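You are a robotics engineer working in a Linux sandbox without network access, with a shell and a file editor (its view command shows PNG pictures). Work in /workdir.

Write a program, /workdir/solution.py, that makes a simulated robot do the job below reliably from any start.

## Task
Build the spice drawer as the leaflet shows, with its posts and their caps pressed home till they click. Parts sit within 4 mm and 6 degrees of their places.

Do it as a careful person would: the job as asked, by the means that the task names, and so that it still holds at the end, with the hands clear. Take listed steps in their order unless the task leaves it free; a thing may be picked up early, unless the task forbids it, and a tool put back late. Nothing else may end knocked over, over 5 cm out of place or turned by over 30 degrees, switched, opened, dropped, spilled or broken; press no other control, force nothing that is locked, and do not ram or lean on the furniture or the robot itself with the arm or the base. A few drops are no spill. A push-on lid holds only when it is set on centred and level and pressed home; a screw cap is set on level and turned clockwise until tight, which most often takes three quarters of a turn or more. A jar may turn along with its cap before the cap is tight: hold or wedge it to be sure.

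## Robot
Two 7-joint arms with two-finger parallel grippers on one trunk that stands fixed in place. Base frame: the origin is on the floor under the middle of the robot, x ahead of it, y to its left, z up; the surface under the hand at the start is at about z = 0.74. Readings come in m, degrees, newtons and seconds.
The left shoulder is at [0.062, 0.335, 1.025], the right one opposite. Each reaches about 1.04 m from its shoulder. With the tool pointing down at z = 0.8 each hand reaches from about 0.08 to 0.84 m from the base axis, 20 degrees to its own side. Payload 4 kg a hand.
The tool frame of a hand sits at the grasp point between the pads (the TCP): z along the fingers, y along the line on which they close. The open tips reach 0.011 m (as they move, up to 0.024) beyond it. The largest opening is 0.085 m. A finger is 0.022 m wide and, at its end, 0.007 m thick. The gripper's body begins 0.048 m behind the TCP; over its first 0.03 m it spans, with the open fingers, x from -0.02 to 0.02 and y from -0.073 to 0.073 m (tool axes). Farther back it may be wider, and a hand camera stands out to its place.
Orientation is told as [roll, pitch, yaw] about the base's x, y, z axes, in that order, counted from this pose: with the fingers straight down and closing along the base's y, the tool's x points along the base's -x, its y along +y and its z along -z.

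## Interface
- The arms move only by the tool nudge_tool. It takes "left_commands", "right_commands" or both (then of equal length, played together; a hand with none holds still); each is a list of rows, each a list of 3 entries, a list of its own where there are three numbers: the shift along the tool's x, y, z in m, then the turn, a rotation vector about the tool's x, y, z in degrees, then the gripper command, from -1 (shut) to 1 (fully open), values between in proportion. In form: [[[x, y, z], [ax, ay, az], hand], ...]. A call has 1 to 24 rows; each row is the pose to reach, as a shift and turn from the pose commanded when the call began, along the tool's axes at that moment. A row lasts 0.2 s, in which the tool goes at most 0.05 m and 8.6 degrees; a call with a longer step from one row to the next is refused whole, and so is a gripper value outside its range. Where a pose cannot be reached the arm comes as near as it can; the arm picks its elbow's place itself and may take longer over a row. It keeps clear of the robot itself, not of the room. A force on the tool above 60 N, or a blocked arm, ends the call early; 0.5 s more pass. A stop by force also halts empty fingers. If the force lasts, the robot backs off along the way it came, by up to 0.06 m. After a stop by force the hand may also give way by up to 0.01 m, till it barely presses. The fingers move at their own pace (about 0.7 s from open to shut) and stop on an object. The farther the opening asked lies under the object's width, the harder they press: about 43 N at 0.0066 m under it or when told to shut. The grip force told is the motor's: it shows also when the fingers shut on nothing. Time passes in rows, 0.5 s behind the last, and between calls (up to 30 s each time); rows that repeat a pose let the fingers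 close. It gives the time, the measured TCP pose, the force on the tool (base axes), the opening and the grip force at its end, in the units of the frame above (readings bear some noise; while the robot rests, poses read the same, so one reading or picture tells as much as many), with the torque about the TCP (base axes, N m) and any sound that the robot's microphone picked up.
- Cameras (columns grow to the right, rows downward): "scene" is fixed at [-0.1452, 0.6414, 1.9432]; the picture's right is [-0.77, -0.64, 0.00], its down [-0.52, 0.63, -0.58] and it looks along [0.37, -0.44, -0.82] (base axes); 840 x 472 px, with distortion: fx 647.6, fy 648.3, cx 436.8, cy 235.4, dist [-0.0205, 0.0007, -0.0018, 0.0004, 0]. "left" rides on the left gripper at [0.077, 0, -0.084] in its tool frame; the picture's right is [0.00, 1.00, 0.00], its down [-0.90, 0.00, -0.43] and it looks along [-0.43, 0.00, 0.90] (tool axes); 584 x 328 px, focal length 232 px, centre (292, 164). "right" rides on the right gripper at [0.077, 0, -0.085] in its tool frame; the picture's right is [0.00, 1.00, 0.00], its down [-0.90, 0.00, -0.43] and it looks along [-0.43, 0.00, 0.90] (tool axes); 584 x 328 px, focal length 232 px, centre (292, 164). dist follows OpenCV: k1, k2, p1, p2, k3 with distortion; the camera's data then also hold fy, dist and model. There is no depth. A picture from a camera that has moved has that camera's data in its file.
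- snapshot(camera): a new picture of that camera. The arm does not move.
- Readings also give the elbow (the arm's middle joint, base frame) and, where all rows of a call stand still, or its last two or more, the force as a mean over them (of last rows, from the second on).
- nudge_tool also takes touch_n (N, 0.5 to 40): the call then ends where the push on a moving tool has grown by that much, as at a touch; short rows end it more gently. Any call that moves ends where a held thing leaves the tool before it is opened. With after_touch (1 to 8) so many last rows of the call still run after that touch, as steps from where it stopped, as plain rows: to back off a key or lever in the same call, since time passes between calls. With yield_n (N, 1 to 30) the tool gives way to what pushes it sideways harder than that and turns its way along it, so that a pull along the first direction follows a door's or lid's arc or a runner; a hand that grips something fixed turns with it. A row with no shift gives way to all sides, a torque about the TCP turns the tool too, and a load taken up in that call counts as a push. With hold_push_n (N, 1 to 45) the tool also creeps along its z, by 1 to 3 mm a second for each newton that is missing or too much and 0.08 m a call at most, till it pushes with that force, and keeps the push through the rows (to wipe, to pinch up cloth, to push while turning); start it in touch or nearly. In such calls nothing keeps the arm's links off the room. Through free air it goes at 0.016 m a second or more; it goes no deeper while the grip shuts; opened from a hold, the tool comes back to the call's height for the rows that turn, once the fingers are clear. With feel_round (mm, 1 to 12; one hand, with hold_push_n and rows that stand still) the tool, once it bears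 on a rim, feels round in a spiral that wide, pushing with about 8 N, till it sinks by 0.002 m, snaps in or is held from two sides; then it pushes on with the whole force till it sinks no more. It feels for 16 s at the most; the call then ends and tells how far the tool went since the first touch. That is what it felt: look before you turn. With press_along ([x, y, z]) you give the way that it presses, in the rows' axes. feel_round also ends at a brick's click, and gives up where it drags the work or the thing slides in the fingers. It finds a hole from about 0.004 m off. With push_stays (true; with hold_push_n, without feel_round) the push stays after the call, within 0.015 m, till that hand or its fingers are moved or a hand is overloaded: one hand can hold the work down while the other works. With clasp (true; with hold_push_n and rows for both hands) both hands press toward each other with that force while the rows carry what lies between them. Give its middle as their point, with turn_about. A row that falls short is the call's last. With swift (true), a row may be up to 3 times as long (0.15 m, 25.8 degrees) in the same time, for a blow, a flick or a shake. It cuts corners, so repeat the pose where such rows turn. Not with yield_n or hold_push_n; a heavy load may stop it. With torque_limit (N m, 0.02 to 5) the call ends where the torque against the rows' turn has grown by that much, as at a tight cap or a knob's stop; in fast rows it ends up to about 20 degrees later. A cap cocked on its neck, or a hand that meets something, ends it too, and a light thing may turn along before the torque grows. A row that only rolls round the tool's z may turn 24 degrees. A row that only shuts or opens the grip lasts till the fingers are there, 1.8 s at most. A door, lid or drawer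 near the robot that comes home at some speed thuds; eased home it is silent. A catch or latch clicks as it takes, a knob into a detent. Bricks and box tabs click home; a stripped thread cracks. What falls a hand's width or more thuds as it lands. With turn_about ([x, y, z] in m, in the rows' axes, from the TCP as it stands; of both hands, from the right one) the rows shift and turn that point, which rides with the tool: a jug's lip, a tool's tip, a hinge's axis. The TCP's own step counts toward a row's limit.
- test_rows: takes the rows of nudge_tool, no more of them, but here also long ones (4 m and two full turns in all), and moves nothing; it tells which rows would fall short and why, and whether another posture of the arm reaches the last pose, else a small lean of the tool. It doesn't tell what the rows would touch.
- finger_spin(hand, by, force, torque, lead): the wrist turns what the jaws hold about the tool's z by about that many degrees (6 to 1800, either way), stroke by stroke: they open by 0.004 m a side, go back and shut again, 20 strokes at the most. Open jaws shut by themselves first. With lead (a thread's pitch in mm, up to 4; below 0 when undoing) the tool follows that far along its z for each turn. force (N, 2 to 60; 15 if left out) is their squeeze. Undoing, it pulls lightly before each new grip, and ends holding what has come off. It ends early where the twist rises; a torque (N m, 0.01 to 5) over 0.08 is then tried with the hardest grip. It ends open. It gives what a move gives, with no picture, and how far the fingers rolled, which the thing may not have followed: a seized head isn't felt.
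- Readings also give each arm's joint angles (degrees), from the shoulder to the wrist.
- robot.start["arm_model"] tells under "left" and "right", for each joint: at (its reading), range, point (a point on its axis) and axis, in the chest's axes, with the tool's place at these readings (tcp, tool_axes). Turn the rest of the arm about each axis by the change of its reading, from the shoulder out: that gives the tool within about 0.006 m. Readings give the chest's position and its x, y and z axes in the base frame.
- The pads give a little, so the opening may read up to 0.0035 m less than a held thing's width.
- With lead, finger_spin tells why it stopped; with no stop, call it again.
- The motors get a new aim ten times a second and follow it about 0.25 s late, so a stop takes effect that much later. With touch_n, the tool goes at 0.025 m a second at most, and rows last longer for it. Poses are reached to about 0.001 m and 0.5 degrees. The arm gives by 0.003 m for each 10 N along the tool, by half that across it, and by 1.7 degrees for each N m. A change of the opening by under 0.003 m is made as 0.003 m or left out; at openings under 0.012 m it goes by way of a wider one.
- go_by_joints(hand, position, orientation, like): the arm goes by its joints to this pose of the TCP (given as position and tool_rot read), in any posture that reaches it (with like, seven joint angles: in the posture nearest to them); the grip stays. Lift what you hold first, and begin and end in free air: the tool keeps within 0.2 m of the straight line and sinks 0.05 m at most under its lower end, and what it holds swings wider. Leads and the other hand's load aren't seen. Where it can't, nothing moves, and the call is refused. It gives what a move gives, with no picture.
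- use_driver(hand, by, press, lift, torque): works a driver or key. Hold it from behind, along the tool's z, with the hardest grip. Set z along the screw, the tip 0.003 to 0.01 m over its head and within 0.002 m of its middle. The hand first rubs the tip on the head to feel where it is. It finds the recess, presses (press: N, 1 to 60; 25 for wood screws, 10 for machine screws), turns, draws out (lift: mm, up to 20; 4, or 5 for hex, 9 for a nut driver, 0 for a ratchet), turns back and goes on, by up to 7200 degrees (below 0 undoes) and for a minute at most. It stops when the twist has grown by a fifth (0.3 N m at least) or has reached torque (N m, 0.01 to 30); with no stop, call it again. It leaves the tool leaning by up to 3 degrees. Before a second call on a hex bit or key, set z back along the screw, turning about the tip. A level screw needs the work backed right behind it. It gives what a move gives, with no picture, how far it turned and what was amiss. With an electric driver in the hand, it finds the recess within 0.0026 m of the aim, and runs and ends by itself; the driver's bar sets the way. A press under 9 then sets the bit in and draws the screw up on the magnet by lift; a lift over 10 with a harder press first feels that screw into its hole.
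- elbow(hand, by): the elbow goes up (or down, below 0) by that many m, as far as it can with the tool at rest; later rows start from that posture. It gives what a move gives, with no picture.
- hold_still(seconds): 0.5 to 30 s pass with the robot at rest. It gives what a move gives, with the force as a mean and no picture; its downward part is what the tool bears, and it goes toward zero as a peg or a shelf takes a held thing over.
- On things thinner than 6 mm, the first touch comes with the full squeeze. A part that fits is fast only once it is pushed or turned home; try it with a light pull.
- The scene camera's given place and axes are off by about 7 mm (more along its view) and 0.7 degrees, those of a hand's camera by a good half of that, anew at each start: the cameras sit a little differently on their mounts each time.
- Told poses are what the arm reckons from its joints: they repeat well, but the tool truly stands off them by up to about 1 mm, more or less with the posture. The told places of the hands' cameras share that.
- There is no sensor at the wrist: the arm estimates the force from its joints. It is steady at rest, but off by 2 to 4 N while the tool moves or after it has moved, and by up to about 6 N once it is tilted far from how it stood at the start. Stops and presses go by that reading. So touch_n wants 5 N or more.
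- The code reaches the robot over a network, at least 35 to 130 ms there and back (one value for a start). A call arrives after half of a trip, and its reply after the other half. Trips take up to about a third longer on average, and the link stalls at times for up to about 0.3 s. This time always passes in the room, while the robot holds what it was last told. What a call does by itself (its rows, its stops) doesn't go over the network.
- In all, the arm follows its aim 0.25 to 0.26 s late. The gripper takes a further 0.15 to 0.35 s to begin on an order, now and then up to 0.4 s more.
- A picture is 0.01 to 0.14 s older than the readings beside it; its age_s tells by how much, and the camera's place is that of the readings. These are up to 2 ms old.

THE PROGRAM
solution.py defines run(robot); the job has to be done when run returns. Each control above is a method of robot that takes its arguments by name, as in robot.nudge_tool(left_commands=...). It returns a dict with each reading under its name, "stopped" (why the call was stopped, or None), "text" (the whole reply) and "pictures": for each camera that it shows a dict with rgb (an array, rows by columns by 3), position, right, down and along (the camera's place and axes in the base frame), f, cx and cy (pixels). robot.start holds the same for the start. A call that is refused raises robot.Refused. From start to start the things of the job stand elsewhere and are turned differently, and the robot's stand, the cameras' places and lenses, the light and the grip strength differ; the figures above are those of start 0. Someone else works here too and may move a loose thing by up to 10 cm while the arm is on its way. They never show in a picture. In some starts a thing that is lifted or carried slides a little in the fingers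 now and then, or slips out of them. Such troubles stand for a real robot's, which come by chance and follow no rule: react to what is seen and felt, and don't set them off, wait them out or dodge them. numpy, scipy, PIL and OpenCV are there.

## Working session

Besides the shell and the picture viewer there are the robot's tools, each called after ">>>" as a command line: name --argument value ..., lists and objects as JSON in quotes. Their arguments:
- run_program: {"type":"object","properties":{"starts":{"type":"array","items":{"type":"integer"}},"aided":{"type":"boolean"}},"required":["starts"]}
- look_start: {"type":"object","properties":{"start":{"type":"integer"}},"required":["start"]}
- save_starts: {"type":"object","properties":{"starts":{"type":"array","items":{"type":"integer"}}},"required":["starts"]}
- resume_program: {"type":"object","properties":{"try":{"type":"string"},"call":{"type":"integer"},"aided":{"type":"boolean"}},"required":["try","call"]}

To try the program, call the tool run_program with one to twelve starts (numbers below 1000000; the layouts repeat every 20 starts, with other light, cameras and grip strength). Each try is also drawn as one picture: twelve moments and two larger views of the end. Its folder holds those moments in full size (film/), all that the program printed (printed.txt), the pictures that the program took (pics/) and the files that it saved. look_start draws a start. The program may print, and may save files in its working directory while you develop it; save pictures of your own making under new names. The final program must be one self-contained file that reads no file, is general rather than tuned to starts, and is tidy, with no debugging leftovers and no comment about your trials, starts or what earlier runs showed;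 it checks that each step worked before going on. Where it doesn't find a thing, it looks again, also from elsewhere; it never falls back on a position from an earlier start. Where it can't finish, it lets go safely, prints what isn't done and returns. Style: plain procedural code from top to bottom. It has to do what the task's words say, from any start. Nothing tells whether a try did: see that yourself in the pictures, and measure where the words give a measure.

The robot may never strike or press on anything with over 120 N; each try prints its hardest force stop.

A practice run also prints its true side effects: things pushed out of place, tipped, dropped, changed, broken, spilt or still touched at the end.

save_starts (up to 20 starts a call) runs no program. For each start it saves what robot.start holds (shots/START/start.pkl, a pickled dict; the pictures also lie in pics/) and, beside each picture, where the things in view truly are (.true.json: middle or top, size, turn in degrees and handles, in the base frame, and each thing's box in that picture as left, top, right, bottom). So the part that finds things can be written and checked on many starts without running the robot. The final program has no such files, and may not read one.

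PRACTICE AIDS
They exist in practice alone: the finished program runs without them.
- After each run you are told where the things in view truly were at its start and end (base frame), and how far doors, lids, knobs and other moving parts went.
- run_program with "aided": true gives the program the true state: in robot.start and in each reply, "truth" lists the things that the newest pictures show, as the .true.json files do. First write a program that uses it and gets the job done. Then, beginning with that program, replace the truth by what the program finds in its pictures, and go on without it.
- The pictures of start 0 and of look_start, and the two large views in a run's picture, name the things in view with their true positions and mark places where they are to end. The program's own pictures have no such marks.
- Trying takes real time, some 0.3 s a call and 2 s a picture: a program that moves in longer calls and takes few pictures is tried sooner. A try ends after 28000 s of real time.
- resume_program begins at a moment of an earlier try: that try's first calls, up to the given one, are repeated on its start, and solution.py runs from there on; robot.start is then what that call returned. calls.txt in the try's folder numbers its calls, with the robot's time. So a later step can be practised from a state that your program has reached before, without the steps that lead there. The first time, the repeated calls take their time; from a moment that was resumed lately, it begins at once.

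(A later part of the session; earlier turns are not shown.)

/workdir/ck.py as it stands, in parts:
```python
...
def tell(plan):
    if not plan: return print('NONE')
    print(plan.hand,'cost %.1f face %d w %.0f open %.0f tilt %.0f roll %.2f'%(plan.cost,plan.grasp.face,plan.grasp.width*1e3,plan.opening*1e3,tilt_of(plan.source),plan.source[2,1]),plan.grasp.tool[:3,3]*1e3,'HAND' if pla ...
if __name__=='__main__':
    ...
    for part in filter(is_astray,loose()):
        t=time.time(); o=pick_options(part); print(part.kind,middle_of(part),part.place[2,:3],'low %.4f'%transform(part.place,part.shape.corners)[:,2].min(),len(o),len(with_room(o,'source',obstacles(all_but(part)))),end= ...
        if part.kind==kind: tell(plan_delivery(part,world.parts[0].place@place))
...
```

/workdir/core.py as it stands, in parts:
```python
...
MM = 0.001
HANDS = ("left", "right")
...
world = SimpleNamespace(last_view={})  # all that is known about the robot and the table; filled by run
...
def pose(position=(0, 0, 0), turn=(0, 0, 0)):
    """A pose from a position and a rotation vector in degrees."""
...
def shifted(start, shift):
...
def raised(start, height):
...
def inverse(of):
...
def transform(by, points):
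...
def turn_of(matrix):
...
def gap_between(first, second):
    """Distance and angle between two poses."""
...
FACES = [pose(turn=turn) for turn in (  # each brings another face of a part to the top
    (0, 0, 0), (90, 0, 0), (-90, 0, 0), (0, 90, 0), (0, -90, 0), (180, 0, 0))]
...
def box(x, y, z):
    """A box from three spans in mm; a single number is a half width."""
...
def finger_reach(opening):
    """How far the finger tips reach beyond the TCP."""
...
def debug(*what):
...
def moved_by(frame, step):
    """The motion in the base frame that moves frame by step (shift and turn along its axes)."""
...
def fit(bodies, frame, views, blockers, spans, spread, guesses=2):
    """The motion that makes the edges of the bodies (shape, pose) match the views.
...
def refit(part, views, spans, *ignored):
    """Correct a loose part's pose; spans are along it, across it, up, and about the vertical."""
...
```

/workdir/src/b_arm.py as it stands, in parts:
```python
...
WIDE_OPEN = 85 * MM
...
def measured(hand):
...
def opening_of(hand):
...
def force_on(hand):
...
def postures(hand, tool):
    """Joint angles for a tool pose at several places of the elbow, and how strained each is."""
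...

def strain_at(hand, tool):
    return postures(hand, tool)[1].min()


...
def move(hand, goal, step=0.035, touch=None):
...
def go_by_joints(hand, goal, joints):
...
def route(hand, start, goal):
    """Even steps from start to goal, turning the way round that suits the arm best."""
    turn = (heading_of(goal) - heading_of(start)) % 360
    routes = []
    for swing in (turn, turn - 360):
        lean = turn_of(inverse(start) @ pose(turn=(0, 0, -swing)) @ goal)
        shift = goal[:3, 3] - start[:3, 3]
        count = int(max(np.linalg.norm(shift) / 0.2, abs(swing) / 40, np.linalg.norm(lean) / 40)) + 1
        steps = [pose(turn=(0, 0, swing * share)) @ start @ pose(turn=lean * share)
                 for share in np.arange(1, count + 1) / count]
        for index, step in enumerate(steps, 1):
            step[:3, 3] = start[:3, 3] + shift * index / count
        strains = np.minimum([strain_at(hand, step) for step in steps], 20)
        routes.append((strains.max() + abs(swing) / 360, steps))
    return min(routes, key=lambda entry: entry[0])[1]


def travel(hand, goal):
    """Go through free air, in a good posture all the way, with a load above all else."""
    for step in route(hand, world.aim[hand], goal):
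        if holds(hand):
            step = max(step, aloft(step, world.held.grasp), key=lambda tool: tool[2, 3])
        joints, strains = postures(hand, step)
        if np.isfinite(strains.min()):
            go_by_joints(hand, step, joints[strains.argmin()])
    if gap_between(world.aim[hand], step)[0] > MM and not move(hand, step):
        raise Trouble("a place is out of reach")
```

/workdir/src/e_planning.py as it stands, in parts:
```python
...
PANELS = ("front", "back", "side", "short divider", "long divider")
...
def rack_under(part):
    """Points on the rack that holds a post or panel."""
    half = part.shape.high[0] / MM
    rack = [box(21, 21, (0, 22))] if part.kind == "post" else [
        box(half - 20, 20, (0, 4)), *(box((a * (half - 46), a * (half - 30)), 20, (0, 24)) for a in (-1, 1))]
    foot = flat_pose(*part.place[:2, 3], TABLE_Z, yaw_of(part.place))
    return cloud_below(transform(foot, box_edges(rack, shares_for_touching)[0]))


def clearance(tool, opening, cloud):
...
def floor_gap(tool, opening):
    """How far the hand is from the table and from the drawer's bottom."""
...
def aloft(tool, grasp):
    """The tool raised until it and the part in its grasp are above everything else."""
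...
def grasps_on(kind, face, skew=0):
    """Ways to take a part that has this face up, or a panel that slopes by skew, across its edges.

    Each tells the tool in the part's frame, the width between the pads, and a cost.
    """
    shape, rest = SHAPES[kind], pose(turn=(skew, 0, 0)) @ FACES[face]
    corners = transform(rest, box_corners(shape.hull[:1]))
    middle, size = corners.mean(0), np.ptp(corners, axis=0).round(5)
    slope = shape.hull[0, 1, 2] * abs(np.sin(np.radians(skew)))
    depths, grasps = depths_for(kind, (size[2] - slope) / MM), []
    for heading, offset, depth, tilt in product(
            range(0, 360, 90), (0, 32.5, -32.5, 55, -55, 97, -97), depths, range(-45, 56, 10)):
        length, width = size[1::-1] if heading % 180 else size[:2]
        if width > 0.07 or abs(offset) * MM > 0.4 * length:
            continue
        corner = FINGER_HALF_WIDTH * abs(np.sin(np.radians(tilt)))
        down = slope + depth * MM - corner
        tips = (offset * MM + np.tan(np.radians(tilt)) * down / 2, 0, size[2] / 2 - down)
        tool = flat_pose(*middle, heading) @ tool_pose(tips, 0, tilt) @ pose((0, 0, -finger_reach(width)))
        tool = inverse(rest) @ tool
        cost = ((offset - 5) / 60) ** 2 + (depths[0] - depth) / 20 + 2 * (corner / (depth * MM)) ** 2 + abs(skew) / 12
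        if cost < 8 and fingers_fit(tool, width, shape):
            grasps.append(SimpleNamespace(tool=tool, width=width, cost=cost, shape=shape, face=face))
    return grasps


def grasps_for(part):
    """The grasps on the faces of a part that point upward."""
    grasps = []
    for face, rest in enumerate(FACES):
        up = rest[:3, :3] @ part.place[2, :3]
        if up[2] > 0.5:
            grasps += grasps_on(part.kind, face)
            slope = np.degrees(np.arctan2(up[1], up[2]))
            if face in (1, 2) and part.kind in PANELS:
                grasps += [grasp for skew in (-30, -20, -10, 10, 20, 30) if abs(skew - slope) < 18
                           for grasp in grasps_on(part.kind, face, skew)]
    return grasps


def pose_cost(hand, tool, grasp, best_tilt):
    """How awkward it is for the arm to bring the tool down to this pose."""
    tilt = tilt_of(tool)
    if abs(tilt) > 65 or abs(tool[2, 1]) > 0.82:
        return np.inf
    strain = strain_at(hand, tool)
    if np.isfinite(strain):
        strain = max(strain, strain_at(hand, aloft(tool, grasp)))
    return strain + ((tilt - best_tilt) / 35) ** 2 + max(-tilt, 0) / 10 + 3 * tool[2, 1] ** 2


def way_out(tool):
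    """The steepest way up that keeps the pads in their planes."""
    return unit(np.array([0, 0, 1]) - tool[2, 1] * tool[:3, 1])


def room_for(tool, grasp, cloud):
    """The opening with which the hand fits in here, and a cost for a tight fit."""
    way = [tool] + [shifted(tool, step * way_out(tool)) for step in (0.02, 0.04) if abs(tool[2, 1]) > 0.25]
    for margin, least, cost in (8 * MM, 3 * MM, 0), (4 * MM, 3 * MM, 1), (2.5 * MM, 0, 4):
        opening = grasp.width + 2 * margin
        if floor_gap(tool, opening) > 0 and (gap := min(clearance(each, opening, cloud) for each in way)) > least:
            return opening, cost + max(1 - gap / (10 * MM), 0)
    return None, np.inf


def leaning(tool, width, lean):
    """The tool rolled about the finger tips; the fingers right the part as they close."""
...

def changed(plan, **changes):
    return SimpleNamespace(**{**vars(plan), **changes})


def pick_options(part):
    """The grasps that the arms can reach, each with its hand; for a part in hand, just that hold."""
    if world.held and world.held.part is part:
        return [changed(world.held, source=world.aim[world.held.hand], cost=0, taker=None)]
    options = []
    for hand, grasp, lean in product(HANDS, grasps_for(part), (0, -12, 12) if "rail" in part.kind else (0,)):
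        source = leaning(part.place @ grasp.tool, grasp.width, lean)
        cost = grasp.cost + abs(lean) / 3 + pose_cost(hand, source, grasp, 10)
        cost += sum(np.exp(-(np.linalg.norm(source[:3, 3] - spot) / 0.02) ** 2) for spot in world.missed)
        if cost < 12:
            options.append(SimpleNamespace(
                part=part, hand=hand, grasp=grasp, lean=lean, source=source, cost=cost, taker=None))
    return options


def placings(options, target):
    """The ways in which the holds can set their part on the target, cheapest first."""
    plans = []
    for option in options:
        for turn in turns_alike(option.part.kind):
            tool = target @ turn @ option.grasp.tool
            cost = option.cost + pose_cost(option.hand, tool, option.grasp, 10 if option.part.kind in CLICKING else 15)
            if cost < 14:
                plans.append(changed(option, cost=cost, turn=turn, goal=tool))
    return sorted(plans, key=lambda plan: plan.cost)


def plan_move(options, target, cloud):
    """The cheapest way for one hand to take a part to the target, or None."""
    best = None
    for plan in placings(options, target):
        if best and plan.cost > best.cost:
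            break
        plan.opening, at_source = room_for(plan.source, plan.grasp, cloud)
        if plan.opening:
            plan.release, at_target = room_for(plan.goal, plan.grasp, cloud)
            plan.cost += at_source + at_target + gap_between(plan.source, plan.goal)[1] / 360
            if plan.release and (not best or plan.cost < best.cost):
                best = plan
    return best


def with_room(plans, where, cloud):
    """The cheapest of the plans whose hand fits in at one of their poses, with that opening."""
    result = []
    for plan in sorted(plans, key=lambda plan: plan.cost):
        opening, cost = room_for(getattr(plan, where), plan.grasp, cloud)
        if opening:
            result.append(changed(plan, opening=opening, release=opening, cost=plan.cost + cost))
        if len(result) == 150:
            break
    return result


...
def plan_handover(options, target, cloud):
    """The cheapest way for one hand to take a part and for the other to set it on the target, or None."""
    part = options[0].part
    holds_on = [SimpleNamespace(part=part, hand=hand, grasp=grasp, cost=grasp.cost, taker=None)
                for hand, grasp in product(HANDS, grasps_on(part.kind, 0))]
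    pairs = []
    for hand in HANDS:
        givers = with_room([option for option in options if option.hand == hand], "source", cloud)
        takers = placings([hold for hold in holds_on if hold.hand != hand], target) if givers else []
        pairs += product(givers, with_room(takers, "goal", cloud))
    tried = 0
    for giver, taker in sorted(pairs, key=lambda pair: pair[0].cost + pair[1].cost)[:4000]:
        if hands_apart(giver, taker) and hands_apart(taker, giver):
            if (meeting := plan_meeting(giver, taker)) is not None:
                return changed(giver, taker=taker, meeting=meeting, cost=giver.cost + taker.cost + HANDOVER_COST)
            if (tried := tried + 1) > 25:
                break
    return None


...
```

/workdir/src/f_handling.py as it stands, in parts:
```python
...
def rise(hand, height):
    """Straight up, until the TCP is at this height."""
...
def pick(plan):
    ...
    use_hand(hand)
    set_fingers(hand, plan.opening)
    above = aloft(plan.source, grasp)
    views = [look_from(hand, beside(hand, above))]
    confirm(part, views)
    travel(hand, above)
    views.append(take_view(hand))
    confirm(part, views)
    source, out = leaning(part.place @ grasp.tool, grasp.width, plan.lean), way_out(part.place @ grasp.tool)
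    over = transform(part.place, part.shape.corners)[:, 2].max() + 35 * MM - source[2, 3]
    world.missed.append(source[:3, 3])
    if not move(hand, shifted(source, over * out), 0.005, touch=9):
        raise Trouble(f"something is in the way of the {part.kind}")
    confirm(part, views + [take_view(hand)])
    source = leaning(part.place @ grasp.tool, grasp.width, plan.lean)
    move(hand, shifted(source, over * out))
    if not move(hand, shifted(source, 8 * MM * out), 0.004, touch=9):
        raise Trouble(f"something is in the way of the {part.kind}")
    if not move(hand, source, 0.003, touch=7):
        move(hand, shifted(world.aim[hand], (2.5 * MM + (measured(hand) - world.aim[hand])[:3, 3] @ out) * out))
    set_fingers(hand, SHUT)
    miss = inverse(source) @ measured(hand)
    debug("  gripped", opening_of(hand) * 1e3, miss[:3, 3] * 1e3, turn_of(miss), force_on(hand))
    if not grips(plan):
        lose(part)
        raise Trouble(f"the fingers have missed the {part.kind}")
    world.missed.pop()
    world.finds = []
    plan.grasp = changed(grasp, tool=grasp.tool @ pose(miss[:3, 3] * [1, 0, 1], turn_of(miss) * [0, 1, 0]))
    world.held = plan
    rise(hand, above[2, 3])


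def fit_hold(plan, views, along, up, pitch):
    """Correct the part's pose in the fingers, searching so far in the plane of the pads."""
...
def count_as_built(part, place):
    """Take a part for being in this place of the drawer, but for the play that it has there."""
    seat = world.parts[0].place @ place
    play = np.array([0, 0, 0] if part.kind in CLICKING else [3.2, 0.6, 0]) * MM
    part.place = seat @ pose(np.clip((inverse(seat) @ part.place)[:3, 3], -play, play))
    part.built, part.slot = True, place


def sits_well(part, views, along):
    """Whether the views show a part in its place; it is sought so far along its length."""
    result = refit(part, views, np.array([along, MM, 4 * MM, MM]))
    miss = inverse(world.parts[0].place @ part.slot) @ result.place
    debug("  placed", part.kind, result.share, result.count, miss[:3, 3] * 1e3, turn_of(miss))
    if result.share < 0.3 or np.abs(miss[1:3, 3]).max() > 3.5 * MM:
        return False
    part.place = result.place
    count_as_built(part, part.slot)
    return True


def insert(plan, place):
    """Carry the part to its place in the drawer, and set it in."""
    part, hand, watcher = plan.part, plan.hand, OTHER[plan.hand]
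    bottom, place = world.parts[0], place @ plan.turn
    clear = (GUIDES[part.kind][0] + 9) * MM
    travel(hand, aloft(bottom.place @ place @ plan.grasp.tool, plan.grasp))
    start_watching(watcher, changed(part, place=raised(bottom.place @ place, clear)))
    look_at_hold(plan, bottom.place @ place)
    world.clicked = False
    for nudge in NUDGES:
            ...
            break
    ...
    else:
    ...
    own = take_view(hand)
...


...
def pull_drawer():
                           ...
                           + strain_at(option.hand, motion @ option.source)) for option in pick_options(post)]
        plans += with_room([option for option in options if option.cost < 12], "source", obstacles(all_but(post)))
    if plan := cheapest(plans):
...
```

```bash
cd /workdir && export OMP_NUM_THREADS=1 OPENBLAS_NUM_THREADS=1 && python3 - <<'E'
def sub(f,a,b,n=1):
    s=open(f).read(); assert s.count(a)>=1,(f,a); open(f,'w').write(s.replace(a,b,n))
def between(f,a,b,new):
    s=open(f).read(); i=s.index(a); j=s.index(b,i); open(f,'w').write(s[:i]+new+s[j:])
P='src/e_planning.py'
sub(P,'cost=cost, shape=shape, face=face))','cost=cost, shape=shape, face=face, depth=depth * MM))')
between(P,'def grasps_for','def pose_cost','''def grasps_for(part):
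    """The grasps on the faces of a part that point upward, each with a lean of the tool and its cost."""
    for face, rest in enumerate(FACES):
        up = rest[:3, :3] @ part.place[2, :3]
        if up[2] < 0.25:
            continue
        slope, grasps, leans = np.degrees(np.arctan2(up[1], up[2])), grasps_on(part.kind, face), [(0, 0)]
        if "rail" in part.kind:
            leans += [(-12, 4), (12, 4)]
        elif part.kind in PANELS and face in (1, 2):
            grasps = grasps + [grasp for skew in (-20, -10, 10, 20) if abs(skew - slope) < 12
                               for grasp in grasps_on(part.kind, face, skew)]
        elif part.kind in PANELS and face in (0, 5):
            leans += [(-lean * np.sign(slope), lean / 15) for lean in (20, 35, 50, 62) if lean < abs(slope) + 5]
        yield from ((grasp, lean, cost) for grasp in grasps for lean, cost in leans)


def closing(part, grasp, lean):
    """The tool as the fingers close and once they are shut, and the width at which they meet the part.

    With a lean the fingers right the part as they close: a rail rolls between them, and a
    sloping panel is raised about its lower edge.
    """
    tool = part.place @ grasp.tool
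    if part.kind not in PANELS or not lean:
        tips = pose((0, 0, finger_reach(grasp.width)))
        tool = raised(tool @ tips @ pose(turn=(lean, 0, 0)) @ inverse(tips),
                      (grasp.width / 2 + 15 * MM) * abs(np.sin(np.radians(lean))))
        return tool, tool, grasp.width
    rest = FACES[grasp.face]
    edges = np.sort(transform(rest, part.shape.hull[0])[:, 2])
    shut, start = (moved_by(part.place @ inverse(rest) @ pose((0, 0, height)), np.array([0, 0, 0, lean, 0, 0])) @ tool
                   for height in edges)
    down_slope = -(part.place @ inverse(rest))[:3, 2] @ start[:3, 1] * grasp.depth / np.cos(np.radians(lean))
    return start @ pose((0, down_slope / 2, 0)), shut, abs(down_slope) + grasp.width / np.cos(np.radians(lean))


''')
between(P,'def room_for','def changed','''def room_for(tool, width, cloud):
    """The opening round this width with which the hand fits in here, and a cost for a tight fit."""
    way = [tool] + [shifted(tool, step * way_out(tool)) for step in (0.02, 0.04) if abs(tool[2, 1]) > 0.25]
    for margin, least, cost in (8 * MM, 3 * MM, 0), (4 * MM, 3 * MM, 1), (2.5 * MM, 0, 4):
        opening = min(width + 2 * margin, WIDE_OPEN)
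        if floor_gap(tool, opening) > 0 and (gap := min(clearance(each, opening, cloud) for each in way)) > least:
            return opening, cost + max(1 - gap / (10 * MM), 0)
    return None, np.inf


def room_at_source(plan, cloud):
    if plan.lean and clearance(plan.shut, plan.grasp.width, cloud) < 0:
        return None, np.inf
    return room_for(plan.source, plan.span, cloud)


def room_at_goal(plan, cloud):
    return room_for(plan.goal, plan.grasp.width, cloud)


''')
between(P,'def pick_options','def placings','''def pick_options(part):
    """The grasps that the arms can reach, each with its hand; for a part in hand, just that hold."""
    if world.held and world.held.part is part:
        plan = world.held
        return [changed(plan, source=world.aim[plan.hand], span=plan.grasp.width, lean=0, cost=0, taker=None)]
    options = []
    for hand, (grasp, lean, cost) in product(HANDS, grasps_for(part)):
        source, shut, span = closing(part, grasp, lean)
        cost += grasp.cost + pose_cost(hand, source, grasp, 10)
        cost += sum(np.exp(-(np.linalg.norm(source[:3, 3] - spot) / 0.02) ** 2) for spot in world.missed)
        if cost < 12 and span < 0.072:
            options.append(SimpleNamespace(part=part, hand=hand, grasp=grasp, lean=lean, source=source,
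                                           shut=shut, span=span, cost=cost, taker=None))
    return options


''')
sub(P,'room_for(plan.source, plan.grasp, cloud)','room_at_source(plan, cloud)')
sub(P,'plan.release, at_target = room_for(plan.goal, plan.grasp, cloud)','plan.release, at_target = room_at_goal(plan, cloud)')
sub(P,'def with_room(plans, where, cloud):','def with_room(plans, room_at, cloud):')
sub(P,'room_for(getattr(plan, where), plan.grasp, cloud)','room_at(plan, cloud)')
sub(P,'"source", cloud','room_at_source, cloud'); sub(P,'"goal", cloud','room_at_goal, cloud')
sub('src/f_handling.py','"source", obstacles','room_at_source, obstacles')
sub('ck.py',"'source'",'room_at_source'); sub('ck.py',"'HAND' if","'lean',plan.lean,'HAND' if")
sub(P,'''        box(half - 20, 20, (0, 4)), *(''','''        *(box(half - 20, y, (0, 4)) for y in (5, 15)), *(''')

H='src/f_handling.py'
sub(H,'source, out = leaning(part.place @ grasp.tool, grasp.width, plan.lean), way_out(part.place @ grasp.tool)\n','source = closing(part, grasp, plan.lean)[0]\n    out = way_out(source)\n')
sub(H,'    source = leaning(part.place @ grasp.tool, grasp.width, plan.lean)\n','    source, shut, _ = closing(part, grasp, plan.lean)\n')
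sub(H,'''    miss = inverse(source) @ measured(hand)
''','''    for _ in range(3):
        if gap_between(source, shut)[0] > MM and not move(hand, shut, 0.002):
            debug("  scoop", opening_of(hand) * 1e3, force_on(hand))
            continue
        break
    miss = inverse(shut) @ measured(hand)
''')
sub(H,'    rise(hand, above[2, 3])\n\n\ndef fit_hold','    rise(hand, aloft(shut, grasp)[2, 3])\n\n\ndef fit_hold')
# built parts stay unless plainly gone
between(H,'def sits_well','def insert','''def sits_well(part, views, along):
    """Whether the views show a part in its place; it is sought so far along its length.

    One that has been seen there before is only doubted if it is plainly gone.
    """
    result = refit(part, views, np.array([along, MM, 4 * MM * (not part.checked), MM]))
    miss = inverse(world.parts[0].place @ part.slot) @ result.place
    debug("  placed", part.kind, result.share, result.count, miss[:3, 3] * 1e3, turn_of(miss))
    if result.share < 0.3 or np.abs(miss[1:3, 3]).max() > 3.5 * MM:
        return part.checked and (result.share > 0.15 or result.count < 300)
    part.place = result.place
    count_as_built(part, part.slot)
    part.checked = True
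    return True


''')
sub(H,'    part.built, part.slot = True, place\n','    part.built, part.checked, part.slot = True, False, place\n')

between('src/b_arm.py','        strains = np.minimum([strain_at','    return min(routes','''        joints, strains = zip(*(best_posture(hand, step) for step in [start, *steps]))
        jump = np.abs(np.diff(joints, axis=0)).max()
        routes.append((min(max(strains[1:]), 20) + abs(swing) / 360 + max(jump - 120, 0) / 20, steps))
''')
sub('src/b_arm.py','''def strain_at(hand, tool):
    return postures(hand, tool)[1].min()
''','''def best_posture(hand, tool):
    joints, strains = postures(hand, tool)
    return joints[strains.argmin()], strains.min()


def strain_at(hand, tool):
    return best_posture(hand, tool)[1]
''')
sub('src/b_arm.py','''        joints, strains = postures(hand, step)
        if np.isfinite(strains.min()):
            go_by_joints(hand, step, joints[strains.argmin()])
''','''        joints, strain = best_posture(hand, step)
        if np.isfinite(strain):
            go_by_joints(hand, step, joints)
''')
E
python3 build.py dbg.py; python3 lint.py; python3 ck.py runs/023_start207/ck_0343.pkl runs/023_start207/ck_0370.pkl runs/020_start69/ck_07{13,42,70}.pkl runs/021_start69/ck_0635.pkl; python3 t38.py | tail -9 | cut -c1-70
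```

```text
undefined set()
unused {'run'}
front [0.51 0.07 0.75] [0.   0.85 0.53] low 0.7392 998 125 left cost 4.7 face 0 w 6 open 68 tilt 5 roll 0.07 [31.26  0.   70.11] lean -62.0 
4.3s
front [0.5  0.07 0.75] [0.   0.85 0.53] low 0.7393 805 123 left cost 4.7 face 0 w 6 open 68 tilt 5 roll 0.07 [31.26  0.   70.11] lean -62.0 
3.4s
short divider [ 0.7  -0.19  0.76] [0.   0.83 0.55] low 0.7397 764 150 right cost 3.5 face 0 w 5 open 30 tilt 5 roll -0.60 [-1.1   0.   59.09] lean -20.0 
5.2s
short divider [ 0.74 -0.19  0.76] [0.   0.83 0.55] low 0.7399 620 150 right cost 3.5 face 0 w 5 open 30 tilt 15 roll -0.59 [29.07  0.   60.24] lean -20.0 
4.3s
short divider [ 0.75 -0.18  0.76] [-0.04  0.9   0.44] low 0.7398 851 150 right cost 4.1 face 0 w 5 open 30 tilt 12 roll -0.69 [51.57  0.   60.24] lean -20.0 
6.4s
short divider [ 0.66 -0.19  0.76] [0.   0.84 0.55] low 0.7402 891 150 right cost 3.4 face 0 w 5 open 30 tilt 5 roll -0.60 [31.4   0.   59.09] lean -20.0 
5.2s
   [0.47 0.28 1.04] [ -88.   43. -115.  134.   73.   28.  145.] 0.9 [ 
   [0.52 0.2  1.03] [-50.  30. -40. 120. -72.  49. -35.] 0.0 [ 0.41 -0
   [0.57 0.13 1.01] [-23.  57. -24.  80. -58.  86. -39.] 0.0 [-0.16 -0
left --
   [0.55 0.02 1.  ] [-13.  56. -24.  86. -66.  75. -34.] 0.0 [-0.16 -0
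left --
   [0.58 0.02 0.97] [ -2.  31. -19. 110. -86.  31. -45.] 0.1 [ 0.36 -0
   [0.6  0.03 0.93] [ -4.  44. -59.  90.  58.  50. 144.] 0.1 [ 0.37 -0
   [0.62 0.04 0.9 ] [ 16.  59. -34.  44.  26.  87. 141.] 0.0 [-0.09 -0
```

```bash
cd /workdir && ls && wc -l src/*.py && cat build.py dbg.py inj.py mkres.py && ls runs | tail -30
```

```text
a.txt
b.txt
build.py
cal0.py
cal_0_left.pkl
cal_0_right.pkl
ck.py
ck_356.pkl
core.py
dbg.py
dr.py
drop.py
ev.sh
ex1.py
ex2.py
ex3.py
f0.txt
f1.txt
fa.pkl
fb.pkl
fc.py
fcases.pkl
fnd.py
fq.txt
g0.txt
g1.txt
h0.txt
h1.txt
inj.py
kin0.py
lg.py
lib0.py
lint.py
mkck.py
mkres.py
mont.py
o.png
o1.png
o_189.png
o_80-6.png
off.py
pics
runs
shots
show.py
solution.py
src
src_v1
src_v2
start0
summ.py
t1.py
t10.py
t11.py
t2.py
t20.py
t21.py
t22.py
t23.py
t24.py
t25.py
t26.py
t26a.py
t26b.py
t27.py
t3.py
t30.py
t31.py
t32.py
t33.py
t34.py
t35.py
t36.py
t37.py
t38.py
t3b.py
t4.py
t5.py
t6.py
t7.py
t8.py
t9.py
tools.py
tr.py
v
vis0.py
   229 src/a_models.py
   187 src/b_arm.py
   206 src/c_vision.py
   281 src/d_finding.py
   169 src/d_stray.py
   496 src/e_planning.py
   357 src/f_handling.py
   204 src/g_main.py
  2129 total
import sys,glob
s=''.join(open(f).read() for f in sorted(glob.glob('src/[a-y]_*.py')))
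open('core.py','w').write(s)
for t in sys.argv[1:]: s+='\n\n'+open(t).read()
open('solution.py','w').write(s)
import pickle, traceback, sys, base64, zlib
LOG=[];PICS=[];TRUTH=[]
def note(tag,part):
    LOG.append(dict(tag=tag,kind=part.kind,place=part.place.copy(),time=world.reading['time'],n=len(PICS),truth=TRUTH[-1] if TRUTH else None))
def take_view(h):
    r=world.robot.snapshot(camera=h); pic=r['pictures'][h]
    if r.get('truth'): TRUTH.append(r['truth'])
    PICS.append(dict(hand=h,tag='',pic={**pic,'rgb':cv2.imencode('.png',np.uint8(pic['rgb']))[1]},read={k:v for k,v in world.reading.items() if k!='pictures'},truth=r.get('truth'),
       parts=[(p.kind,p.place.copy(),p.built) for p in world.parts],held=world.held and (world.held.part.kind,world.held.hand,world.held.grasp.tool.copy())))
    return make_view(h,pic)
class Proxy:
    def __init__(s,robot,n=0): s.r=robot; s.start=robot.start; s.Refused=robot.Refused; s.n=n; s.f=open('replies.txt','w')
    def __getattr__(s,name):
        def call(**k):
            try: r=getattr(s.r,name)(**k)
            except s.Refused as e:
                print(s.n,name,'REFUSED',str(e)[:200],k.get('hand'),np.round(k.get('position',0),3),np.round(k.get('like',0)),file=s.f); raise
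            s.n+=1
            if name!='snapshot':
                h=k.get('hand') or ('left' if 'left_commands' in k else 'right')
                heard=[l for l in r['text'].split('\n') if 'heard' in l]
                print(s.n,r['time'],name[:5],h,r[h+'_position'],r[h+'_force'],r[h+'_moment'],r[h+'_gripper_width'],r[h+'_finger_force'],np.int32(r[h+'_joint angles']),r['stopped'] or '',*heard,file=s.f)
                if r['stopped'] and 'touch_n' not in k or any('snap' not in l for l in heard) or 'left the tool' in (r['stopped'] or ''): print('   !!',s.n,r['time'],r['stopped'],heard)
            return r
        return call
def checkpoint():
    d={k:v for k,v in vars(world).items() if k not in('robot','reading')}
    d['last_view']={h:SimpleNamespace(**{**vars(v),'rgb':np.zeros(v.rgb.shape,np.uint8),'edges':None}) for h,v in world.last_view.items()}
    open('ck_%04d.pkl'%world.robot.n,'wb').write(zlib.compress(pickle.dumps(d))); print('CK',world.robot.n,world.reading['time'])
RESUME=None
def run(robot):
    np.set_printoptions(suppress=True,precision=2,linewidth=200)
    out=sys.stdout; sys.stdout=open('debug.txt','w'); msg='DONE'
    try:
        if RESUME:
            vars(world).update(pickle.loads(zlib.decompress(base64.b64decode(RESUME[1]))))
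            world.robot=Proxy(robot,RESUME[0]); world.reading=robot.start
            for p in world.parts: p.shape=SHAPES[p.kind]; p.vague=getattr(p,"vague",is_astray(p) and not p.built)
            world.searched=getattr(world,"searched",False); world.finds=getattr(world,"finds",[])
            if 'left_position' not in world.reading or True: take_reply(world.robot.hold_still(seconds=0.5))
            resumed()
        else:
            start_up(Proxy(robot)); job()
    except Exception as e:
        traceback.print_exc(file=sys.stdout); msg='FAILED '+repr(e)
    sys.stdout.close(); sys.stdout=out; world.robot.f.close()
    print(msg,sum(p.built for p in world.parts))
    for i in range(0,len(PICS),90): pickle.dump(PICS[i:i+90],open('log_%02d.pkl'%(i//90),'wb'))
    pickle.dump(dict(log=[],notes=LOG,fix=world.camera_fix,white=world.white,start={k:v for k,v in robot.start.items() if k!='pictures'}),open('log.pkl','wb'))
def resumed(): job()
# practice harness: lets go of carried parts at random moments
class Proxy(Proxy):
    def go_by_joints(s,**k):
        call=super().__getattr__; h=k['hand']
        if 'rng' not in vars(s):
            s.rng=np.random.default_rng(int(abs(s.start['left_position'][0]*1e4+s.start['right_position'][1]*1e6))+SEED)
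            s.when=set(s.rng.choice(20,NDROP,replace=False,p=np.array(WEIGHTS)/sum(WEIGHTS))+1); s.plan=None
        n=len(built())
        if holds(h) and n in s.when and not world.troubles and s.rng.uniform()<0.55:
            s.when.discard(n)
            goal=np.eye(4); goal[:3,:3]=Rotation.from_euler('xyz',k['orientation'],degrees=True).as_matrix()@TOOL_AT_ZERO; goal[:3,3]=k['position']
            line=line_to(world.aim[h],goal,0.02); line=line[:max(1,int(s.rng.uniform()*len(line)+0.5))][:22]
            rows=[[st[:3,3].tolist(),turn_of(st).tolist(),-1] for st in (inverse(world.aim[h])@g for g in line)]
            r=call('nudge_tool')(**{h+'_commands':rows})
            if not r['stopped']:
                call('nudge_tool')(**{h+'_commands':[[[0,0,0],[0,0,0],min(1,2*(opening_of(h)+0.012)/WIDE_OPEN-1)]]})
                r=call('nudge_tool')(**{h+'_commands':[[[0,0,0],[0,0,0],-1]]})
                debug('NOTE INJECT',world.held.part.kind,r[h+'_position'])
            return {**r,'stopped':'injected'}
        return call('go_by_joints')(**k)
SEED=0; NDROP=4; WEIGHTS=[1]*16+[0.6]*4
# usage: mkres.py checkpoint.pkl [extra.py]
import sys,base64,subprocess,re
subprocess.run(['python3','build.py','dbg.py'])
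n=int(re.findall(r'\d+',sys.argv[1])[-1])
s=open('solution.py').read()+'\nRESUME=(%d,%r)\n'%(n,base64.b64encode(open(sys.argv[1],'rb').read()))
if len(sys.argv)>2: s+=open(sys.argv[2]).read()
open('solution.py','w').write(s)
018_start82
018_start83
018_start84
018_start85
018_start86
018_start87
018_start88
018_start89
018_start90
018_start91
019_start63
019_start64
019_start66
019_start67
019_start68
019_start69
019_start71
019_start72
020_start69
021_start69
022_start200
022_start201
022_start202
022_start203
022_start204
022_start205
022_start206
022_start207
023_start207
024_start207
```

```bash
cd /workdir && cat src/a_models.py src/b_arm.py
```

```text
"""Build the spice drawer of the leaflet.

Both hand cameras are calibrated on the drawer's bottom, the parts are found by fitting
their edges to the pictures, and each part is looked at again before it is gripped, in the
fingers, and in its place. Poses are 4x4 matrices in the base frame, in metres.
"""
from functools import cache
from itertools import product
from types import SimpleNamespace

import cv2
import numpy as np
from scipy.spatial.transform import Rotation

MM = 0.001
HANDS = ("left", "right")
OTHER = {"left": "right", "right": "left"}
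SIDE = {"left": 1, "right": -1}

world = SimpleNamespace(last_view={})  # all that is known about the robot and the table; filled by run


# ---------------------------------------------------------------- poses


def pose(position=(0, 0, 0), turn=(0, 0, 0)):
    """A pose from a position and a rotation vector in degrees."""
    result = np.eye(4)
    result[:3, :3] = Rotation.from_rotvec(np.array(turn, float), degrees=True).as_matrix()
    result[:3, 3] = position
    return result


def flat_pose(x, y, z, yaw=0.0):
    return pose((x, y, z), (0, 0, yaw))


def tool_pose(position, heading, tilt):
    """The camera sits on the side of heading; the fingers lean that way by tilt."""
    result = pose(position, (0, 0, heading)) @ pose(turn=(0, -tilt, 0))
    return result @ np.diag([1.0, -1.0, -1.0, 1.0])


def shifted(start, shift):
    result = start.copy()
    result[:3, 3] += shift
    return result


def raised(start, height):
    return shifted(start, (0, 0, height))


def backed_off(tool):
    return tool @ pose((0, 0, -0.11))


def unit(vectors):
    return vectors / np.linalg.norm(vectors, axis=-1, keepdims=True)


def inverse(of):
    return np.linalg.inv(of)


def middle_of(part):
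    return transform(part.place, (part.shape.low + part.shape.high) / 2)


def transform(by, points):
    return points @ by[:3, :3].T + by[:3, 3]


def turn_of(matrix):
    return Rotation.from_matrix(matrix[:3, :3]).as_rotvec(degrees=True)


def yaw_of(matrix):
    return np.degrees(np.arctan2(matrix[1, 0], matrix[0, 0]))


def heading_of(tool):
    return np.degrees(np.arctan2(tool[0, 1], -tool[1, 1]))


def tilt_of(tool):
    return np.degrees(np.arctan2(tool[2, 0], -tool[2, 2]))


def gap_between(first, second):
    """Distance and angle between two poses."""
    step = inverse(first) @ second
    return np.linalg.norm(step[:3, 3]), np.linalg.norm(turn_of(step))


QUARTER_TURNS = [pose(turn=turn) for turn in Rotation.create_group("O").as_rotvec(degrees=True)]
FACES = [pose(turn=turn) for turn in (  # each brings another face of a part to the top
    (0, 0, 0), (90, 0, 0), (-90, 0, 0), (0, 90, 0), (0, -90, 0), (180, 0, 0))]


# ---------------------------------------------------------------- shapes
# A shape is a set of boxes (low corner, high corner) and points along its edges. A part's
# frame has x along its length and z up, with the origin in the middle of its seat.


def box(x, y, z):
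    """A box from three spans in mm; a single number is a half width."""
    spans = [(-span, span) if np.isscalar(span) else sorted(span) for span in (x, y, z)]
    return np.array(spans, float).T * MM


def box_distance(points, boxes):
    """Signed distance of each point to each box."""
    beyond = np.maximum(boxes[:, 0] - points[:, None], points[:, None] - boxes[:, 1])
    return np.linalg.norm(np.maximum(beyond, 0), axis=2) + np.minimum(beyond.max(axis=2), 0)


def box_corners(boxes):
    upper = np.array(list(product((False, True), repeat=3)))
    return np.where(upper, boxes[:, 1, None], boxes[:, 0, None]).reshape(-1, 3)


def box_edges(boxes, count):
    """Points on all edges of the boxes, and the edges' directions."""
    points, directions = [], []
    for corners, axis, first, second in product(boxes, range(3), (0, 1), (0, 1)):
        shares = count(corners[1, axis] - corners[0, axis])
        line = np.empty((len(shares), 3))
        line[:, axis] = corners[0, axis] + shares * (corners[1, axis] - corners[0, axis])
        line[:, axis - 1] = corners[first, axis - 1]
        line[:, axis - 2] = corners[second, axis - 2]
        points.append(line)
        directions.append(np.tile(np.eye(3)[axis], (len(line), 1)))
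    return np.vstack(points), np.vstack(directions)


def shares_for_seeing(length):
    count = int(np.ceil(1.2 * np.sqrt(length / MM))) * (length > 2 * MM)
    return (np.arange(count) + 1) / (count + 1)


def shares_for_touching(length):
    return np.linspace(0, 1, int(length / (5 * MM)) + 2)


def make_shape(boxes, hull=None, holes=()):
    """The boxes give edges and hide things; the hull is what can be hit, its first box the body."""
    solid = np.array(boxes)
    points, directions = box_edges(solid, shares_for_seeing)
    across = np.roll(directions, 1, axis=1), np.roll(directions, 2, axis=1)
    filled = sum(box_distance(points + 0.2 * MM * (a * across[0] + b * across[1]), solid).min(1) < 0
                 for a, b in product((-1, 1), repeat=2))
    points, directions = points[filled == 1], directions[filled == 1]
    if holes:
        rims, rim_directions = box_edges(holes, shares_for_seeing)
        top = rims[:, 2] > -0.1 * MM
        points = np.vstack([points, rims[top]])
        directions = np.vstack([directions, rim_directions[top]])
    hull = solid if hull is None else np.array(hull)
    return SimpleNamespace(boxes=solid, points=points, directions=directions, hull=hull,
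                           outline=box_edges(hull, shares_for_touching)[0], corners=box_corners(hull),
                           low=hull[:, 0].min(0), high=hull[:, 1].max(0))


HOLE_X, HOLE_Y, PITCH = 136, 86, 65
CORNERS = list(product((-1, 1), repeat=2))
RIBS = [box((x + 3 * side, x + 7.5 * side), (3, 8), (0, 58))
        for x in (-PITCH, 0, PITCH) for side in (-1, 1)]
RIB_HULLS = [box((x - 10, x + 10), (3, 8), (0, 62)) for x in (-PITCH, 0, PITCH)]
LONG_WALL = box(130, 3, (0, 66))
HANDLE = box(38, (-23, -3), (32, 42))

SHAPES = {
    "bottom": make_shape(
        [box(152, 102, (-16, 0))],
        holes=[box((a * HOLE_X - 6.35, a * HOLE_X + 6.35), (b * HOLE_Y - 6.35, b * HOLE_Y + 6.35),
                   (-14, 0)) for a, b in CORNERS]),
    "post": make_shape(
        [box((3.6 * a, 12 * a), (3.6 * b, 12 * b), (0, 90.5)) for a, b in CORNERS]
        + [box((4.9 * a, 10.7 * a), (4.9 * b, 10.7 * b), (90.5, 92)) for a, b in CORNERS]
        + [box(6, 6, (-11, 0)), box(2.8, 2.8, (0, 92))],
        hull=[box(12, 12, (0, 92)), box(6, 6, (-12, 0))]),
    "front": make_shape([LONG_WALL, *RIBS], hull=[LONG_WALL, *RIB_HULLS, HANDLE]),
    "back": make_shape([LONG_WALL, *RIBS], hull=[LONG_WALL, *RIB_HULLS]),
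    "side": make_shape([box(80, 3, (0, 66))]),
    "short divider": make_shape(
        [box((3, 82), 2.5, (0, 58)), box((-82, -3), 2.5, (0, 58)), box(3, 2.5, (0, 29))],
        hull=[box(82, 2.5, (0, 58))]),
    "long divider": make_shape(
        [box(131.5, 2.5, (29, 58))]
        + [box((a * start, a * end), 2.5, (0, 29))
           for a in (-1, 1) for start, end in ((3, PITCH - 3), (PITCH + 3, 131.5))],
        hull=[box(131.5, 2.5, (0, 58))]),
    "long rail": make_shape(
        [box(122, 7, (0, 14)), box((122, 130), 3, (0, 14)), box((-130, -122), 3, (0, 14))]),
    "short rail": make_shape(
        [box(72, 7, (0, 14)), box((72, 80), 3, (0, 14)), box((-80, -72), 3, (0, 14))]),
    "cap": make_shape([box(15.35, 15.35, (0, 14))], holes=[box(12.35, 12.35, (-1, 0))]),
}

FINGER_HALF_WIDTH = 11 * MM
CAMERA_IN_TOOL = np.array([77, 0, -85]) * MM
CAMERA_VIEW = np.array([-0.43, 0, 0.903])


def finger_reach(opening):
    """How far the finger tips reach beyond the TCP."""
    return np.sqrt((57 * MM) ** 2 - (opening / 2 - 5.5 * MM) ** 2) - 32.7 * MM


@cache
def hand_boxes(opening):
    """The hand in its tool frame; the first two boxes are the pads."""
    half, tip = opening / 2 / MM, finger_reach(opening) / MM
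    fingers = [(11, half, half + 7, tip, tip - 38),
               (12, half + 2, half + 13, tip - 6, tip - 38),
               (18, half, half + 31, tip - 39, tip - 58),
               (20, 0.3 * half + 2, 0.7 * half + 46, tip - 56, tip - 75),
               (20, 0, 0.3 * half + 63, tip - 72, -100)]
    return np.array(
        [box(width, (side * inner, side * outer), (low, high))
         for width, inner, outer, low, high in fingers for side in (-1, 1)]
        + [box(20, 42, (-100, -48)), box(39, 42, (-200, -98)), box((-61, -30), 18, (-119, -79)),
           box((58, 108), 22, (-116, -80)), box((30, 100), 46, (-170, -105)),
           box(55, 55, (-330, -200))])


def debug(*what):
    print("%6.1f" % world.reading["time"], *(each if isinstance(each, (str, bool)) else np.round(each, 3) for each in what))


# ---------------------------------------------------------------- the arms

TOOL_AT_ZERO = np.diag([-1.0, 1.0, -1.0])
JOINT_SIGNS = {"left": np.array([-1, 1, 1, 1, 1, 1, 1]), "right": np.array([1, 1, -1, 1, -1, 1, -1])}
JOINT_LOW = np.array([-150, 5, -150, 10, -150, 15, -162])
JOINT_HIGH = np.array([150, 115, 150, 141, 150, 112, 162])
SWIVELS = np.arange(-20, 81, 10)
WIDE_OPEN = 85 * MM
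SHUT = 0.0


class Trouble(Exception):
    """A step did not go as planned. It tells why, and may name a point to look at."""


def take_reply(reply):
    world.reading = reply
    world.clicked = world.clicked or any(
        "heard" in line and ("snap" in line or "click" in line) for line in reply["text"].split("\n"))
    return reply


def measured(hand):
    result = np.eye(4)
    turn = Rotation.from_euler("xyz", world.reading[hand + "_tool_rot"], degrees=True)
    result[:3, :3] = turn.as_matrix() @ TOOL_AT_ZERO
    result[:3, 3] = world.reading[hand + "_position"]
    return result


def opening_of(hand):
    return world.reading[hand + "_gripper_width"]


def force_on(hand):
    return np.array(world.reading[hand + "_force"])


def arm_geometry(start, hand):
    """Shoulder, and the lengths of upper arm, forearm and hand."""
    model = start["arm_model"][hand]
    points = np.array([*model["point"], model["tcp"]])
    shoulder = np.array(start["chest position"]) + [points[0, 0], points[0, 1], points[1, 2]]
    return shoulder, np.linalg.norm(points[[3, 5, 7]] - points[[1, 3, 5]], axis=1)


def postures(hand, tool):
    """Joint angles for a tool pose at several places of the elbow, and how strained each is."""
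    shoulder, (upper, fore, palm) = world.arms[hand]
    axis = tool[:3, 3] - palm * tool[:3, 2] - shoulder
    span = np.linalg.norm(axis)
    if not 0.26 < span < upper + fore - 0.006:
        return np.zeros((1, 7)), np.array([np.inf])
    axis /= span
    along = (upper ** 2 - fore ** 2 + span ** 2) / (2 * span)
    up = np.array([0, 0, 1]) - axis * axis[2]
    up /= np.linalg.norm(up)
    swivel = np.radians(SWIVELS)[:, None]
    elbow = along * axis + np.sqrt(upper ** 2 - along ** 2) * (
        np.cos(swivel) * up + np.sin(swivel) * np.cross(up, axis) * SIDE[hand])
    links = elbow / upper, (span * axis - elbow) / fore
    hinge = np.cross(*links)
    hinge /= np.linalg.norm(hinge, axis=1, keepdims=True)
    frames = [np.stack([np.cross(hinge, link), hinge, link], axis=2) for link in links]
    wrist = frames[1].transpose(0, 2, 1) @ tool[:3, :3] @ np.diag([-1, -1, 1])
    bend = np.degrees(np.arccos((links[0] * links[1]).sum(1)))
    joints = np.column_stack([ball_angles(frames[0]), bend, ball_angles(wrist)])
    excess = np.maximum(JOINT_LOW - joints, joints - JOINT_HIGH)
    strain = ((SWIVELS - 25) / 60) ** 2 + ((np.maximum(excess + 20, 0) / 20) ** 2).sum(1)
    return joints * JOINT_SIGNS[hand], np.where(excess.max(1) > 0, np.inf, strain)


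def ball_angles(frames):
    """The z-y-z angles of rotation matrices."""
    return np.degrees(np.column_stack([np.arctan2(frames[:, 1, 2], frames[:, 0, 2]),
                                       np.arccos(np.clip(frames[:, 2, 2], -1, 1)),
                                       np.arctan2(frames[:, 2, 1], -frames[:, 2, 0])]))


def best_posture(hand, tool):
    joints, strains = postures(hand, tool)
    return joints[strains.argmin()], strains.min()


def strain_at(hand, tool):
    return best_posture(hand, tool)[1]


def holds(hand):
    return world.held is not None and world.held.hand == hand


def grips(plan):
    return plan.grasp.width - 3.5 * MM < opening_of(plan.hand) < plan.grasp.width + 2 * MM


def check_hold():
    """Follow the part that is held, and notice when it has slipped out."""
    if plan := world.held:
        plan.part.place = measured(plan.hand) @ inverse(plan.grasp.tool)
        if not grips(plan):
            world.held = None
            lose(plan.part)
            raise Trouble(f"the {plan.part.kind} has slipped out", middle_of(plan.part))


def follow(hand, path, touch=None, **options):
    """Run the tool through these poses. Tells whether it went all the way."""
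    grip = float(np.clip(2 * world.asked[hand] / WIDE_OPEN - 1, -1, 1))
    options.update({"touch_n": touch} if touch else {})
    for first in range(0, len(path), 24):
        start, poses = world.aim[hand], path[first:first + 24]
        steps = [inverse(start) @ goal for goal in poses]
        rows = [[step[:3, 3].tolist(), turn_of(step).tolist(), grip] for step in steps]
        reply = take_reply(world.robot.nudge_tool(**{hand + "_commands": rows}, **options))
        stopped = reply["stopped"] or "out of reach" in reply["text"]
        world.aim[hand] = measured(hand) if stopped else poses[-1]
        if "on the row's line" in (reply["stopped"] or ""):
            line = poses[-1][:3, 3] - start[:3, 3]
            share = (measured(hand)[:3, 3] - start[:3, 3]) @ line / max(line @ line, 1e-12)
            world.aim[hand] = shifted(poses[-1], (share - 1) * line)
        check_hold()
        if stopped:
            return False
    return True


def line_to(start, goal, step):
    distance, angle = gap_between(start, goal)
    count = max(1, int(np.ceil(max(distance / step, angle / 7.5))))
    turn = turn_of(inverse(start) @ goal)
    return [shifted(start @ pose(turn=turn * share), (goal[:3, 3] - start[:3, 3]) * share)
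            for share in np.arange(1, count + 1) / count]


def move(hand, goal, step=0.035, touch=None):
    return follow(hand, line_to(world.aim[hand], goal, step), touch)


def set_fingers(hand, opening):
    world.asked[hand] = opening
    follow(hand, [world.aim[hand]])


def go_by_joints(hand, goal, joints):
    turn = Rotation.from_matrix(goal[:3, :3] @ TOOL_AT_ZERO).as_euler("xyz", degrees=True)
    try:
        reply = take_reply(world.robot.go_by_joints(
            hand=hand, position=goal[:3, 3].tolist(), orientation=turn.tolist(), like=joints.tolist()))
    except world.robot.Refused:
        return
    world.aim[hand] = measured(hand) if reply["stopped"] else goal
    check_hold()
    if reply["stopped"]:
        raise Trouble(reply["stopped"])


def route(hand, start, goal):
    """Even steps from start to goal, turning the way round that suits the arm best."""
    turn = (heading_of(goal) - heading_of(start)) % 360
    routes = []
    for swing in (turn, turn - 360):
        lean = turn_of(inverse(start) @ pose(turn=(0, 0, -swing)) @ goal)
        shift = goal[:3, 3] - start[:3, 3]
        count = int(max(np.linalg.norm(shift) / 0.2, abs(swing) / 40, np.linalg.norm(lean) / 40)) + 1
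        steps = [pose(turn=(0, 0, swing * share)) @ start @ pose(turn=lean * share)
                 for share in np.arange(1, count + 1) / count]
        for index, step in enumerate(steps, 1):
            step[:3, 3] = start[:3, 3] + shift * index / count
        joints, strains = zip(*(best_posture(hand, step) for step in [start, *steps]))
        jump = np.abs(np.diff(joints, axis=0)).max()
        routes.append((min(max(strains[1:]), 20) + abs(swing) / 360 + max(jump - 120, 0) / 20, steps))
    return min(routes, key=lambda entry: entry[0])[1]


def travel(hand, goal):
    """Go through free air, in a good posture all the way, with a load above all else."""
    for step in route(hand, world.aim[hand], goal):
        if holds(hand):
            step = max(step, aloft(step, world.held.grasp), key=lambda tool: tool[2, 3])
        joints, strain = best_posture(hand, step)
        if np.isfinite(strain):
            go_by_joints(hand, step, joints)
    if gap_between(world.aim[hand], step)[0] > MM and not move(hand, step):
        raise Trouble("a place is out of reach")
```

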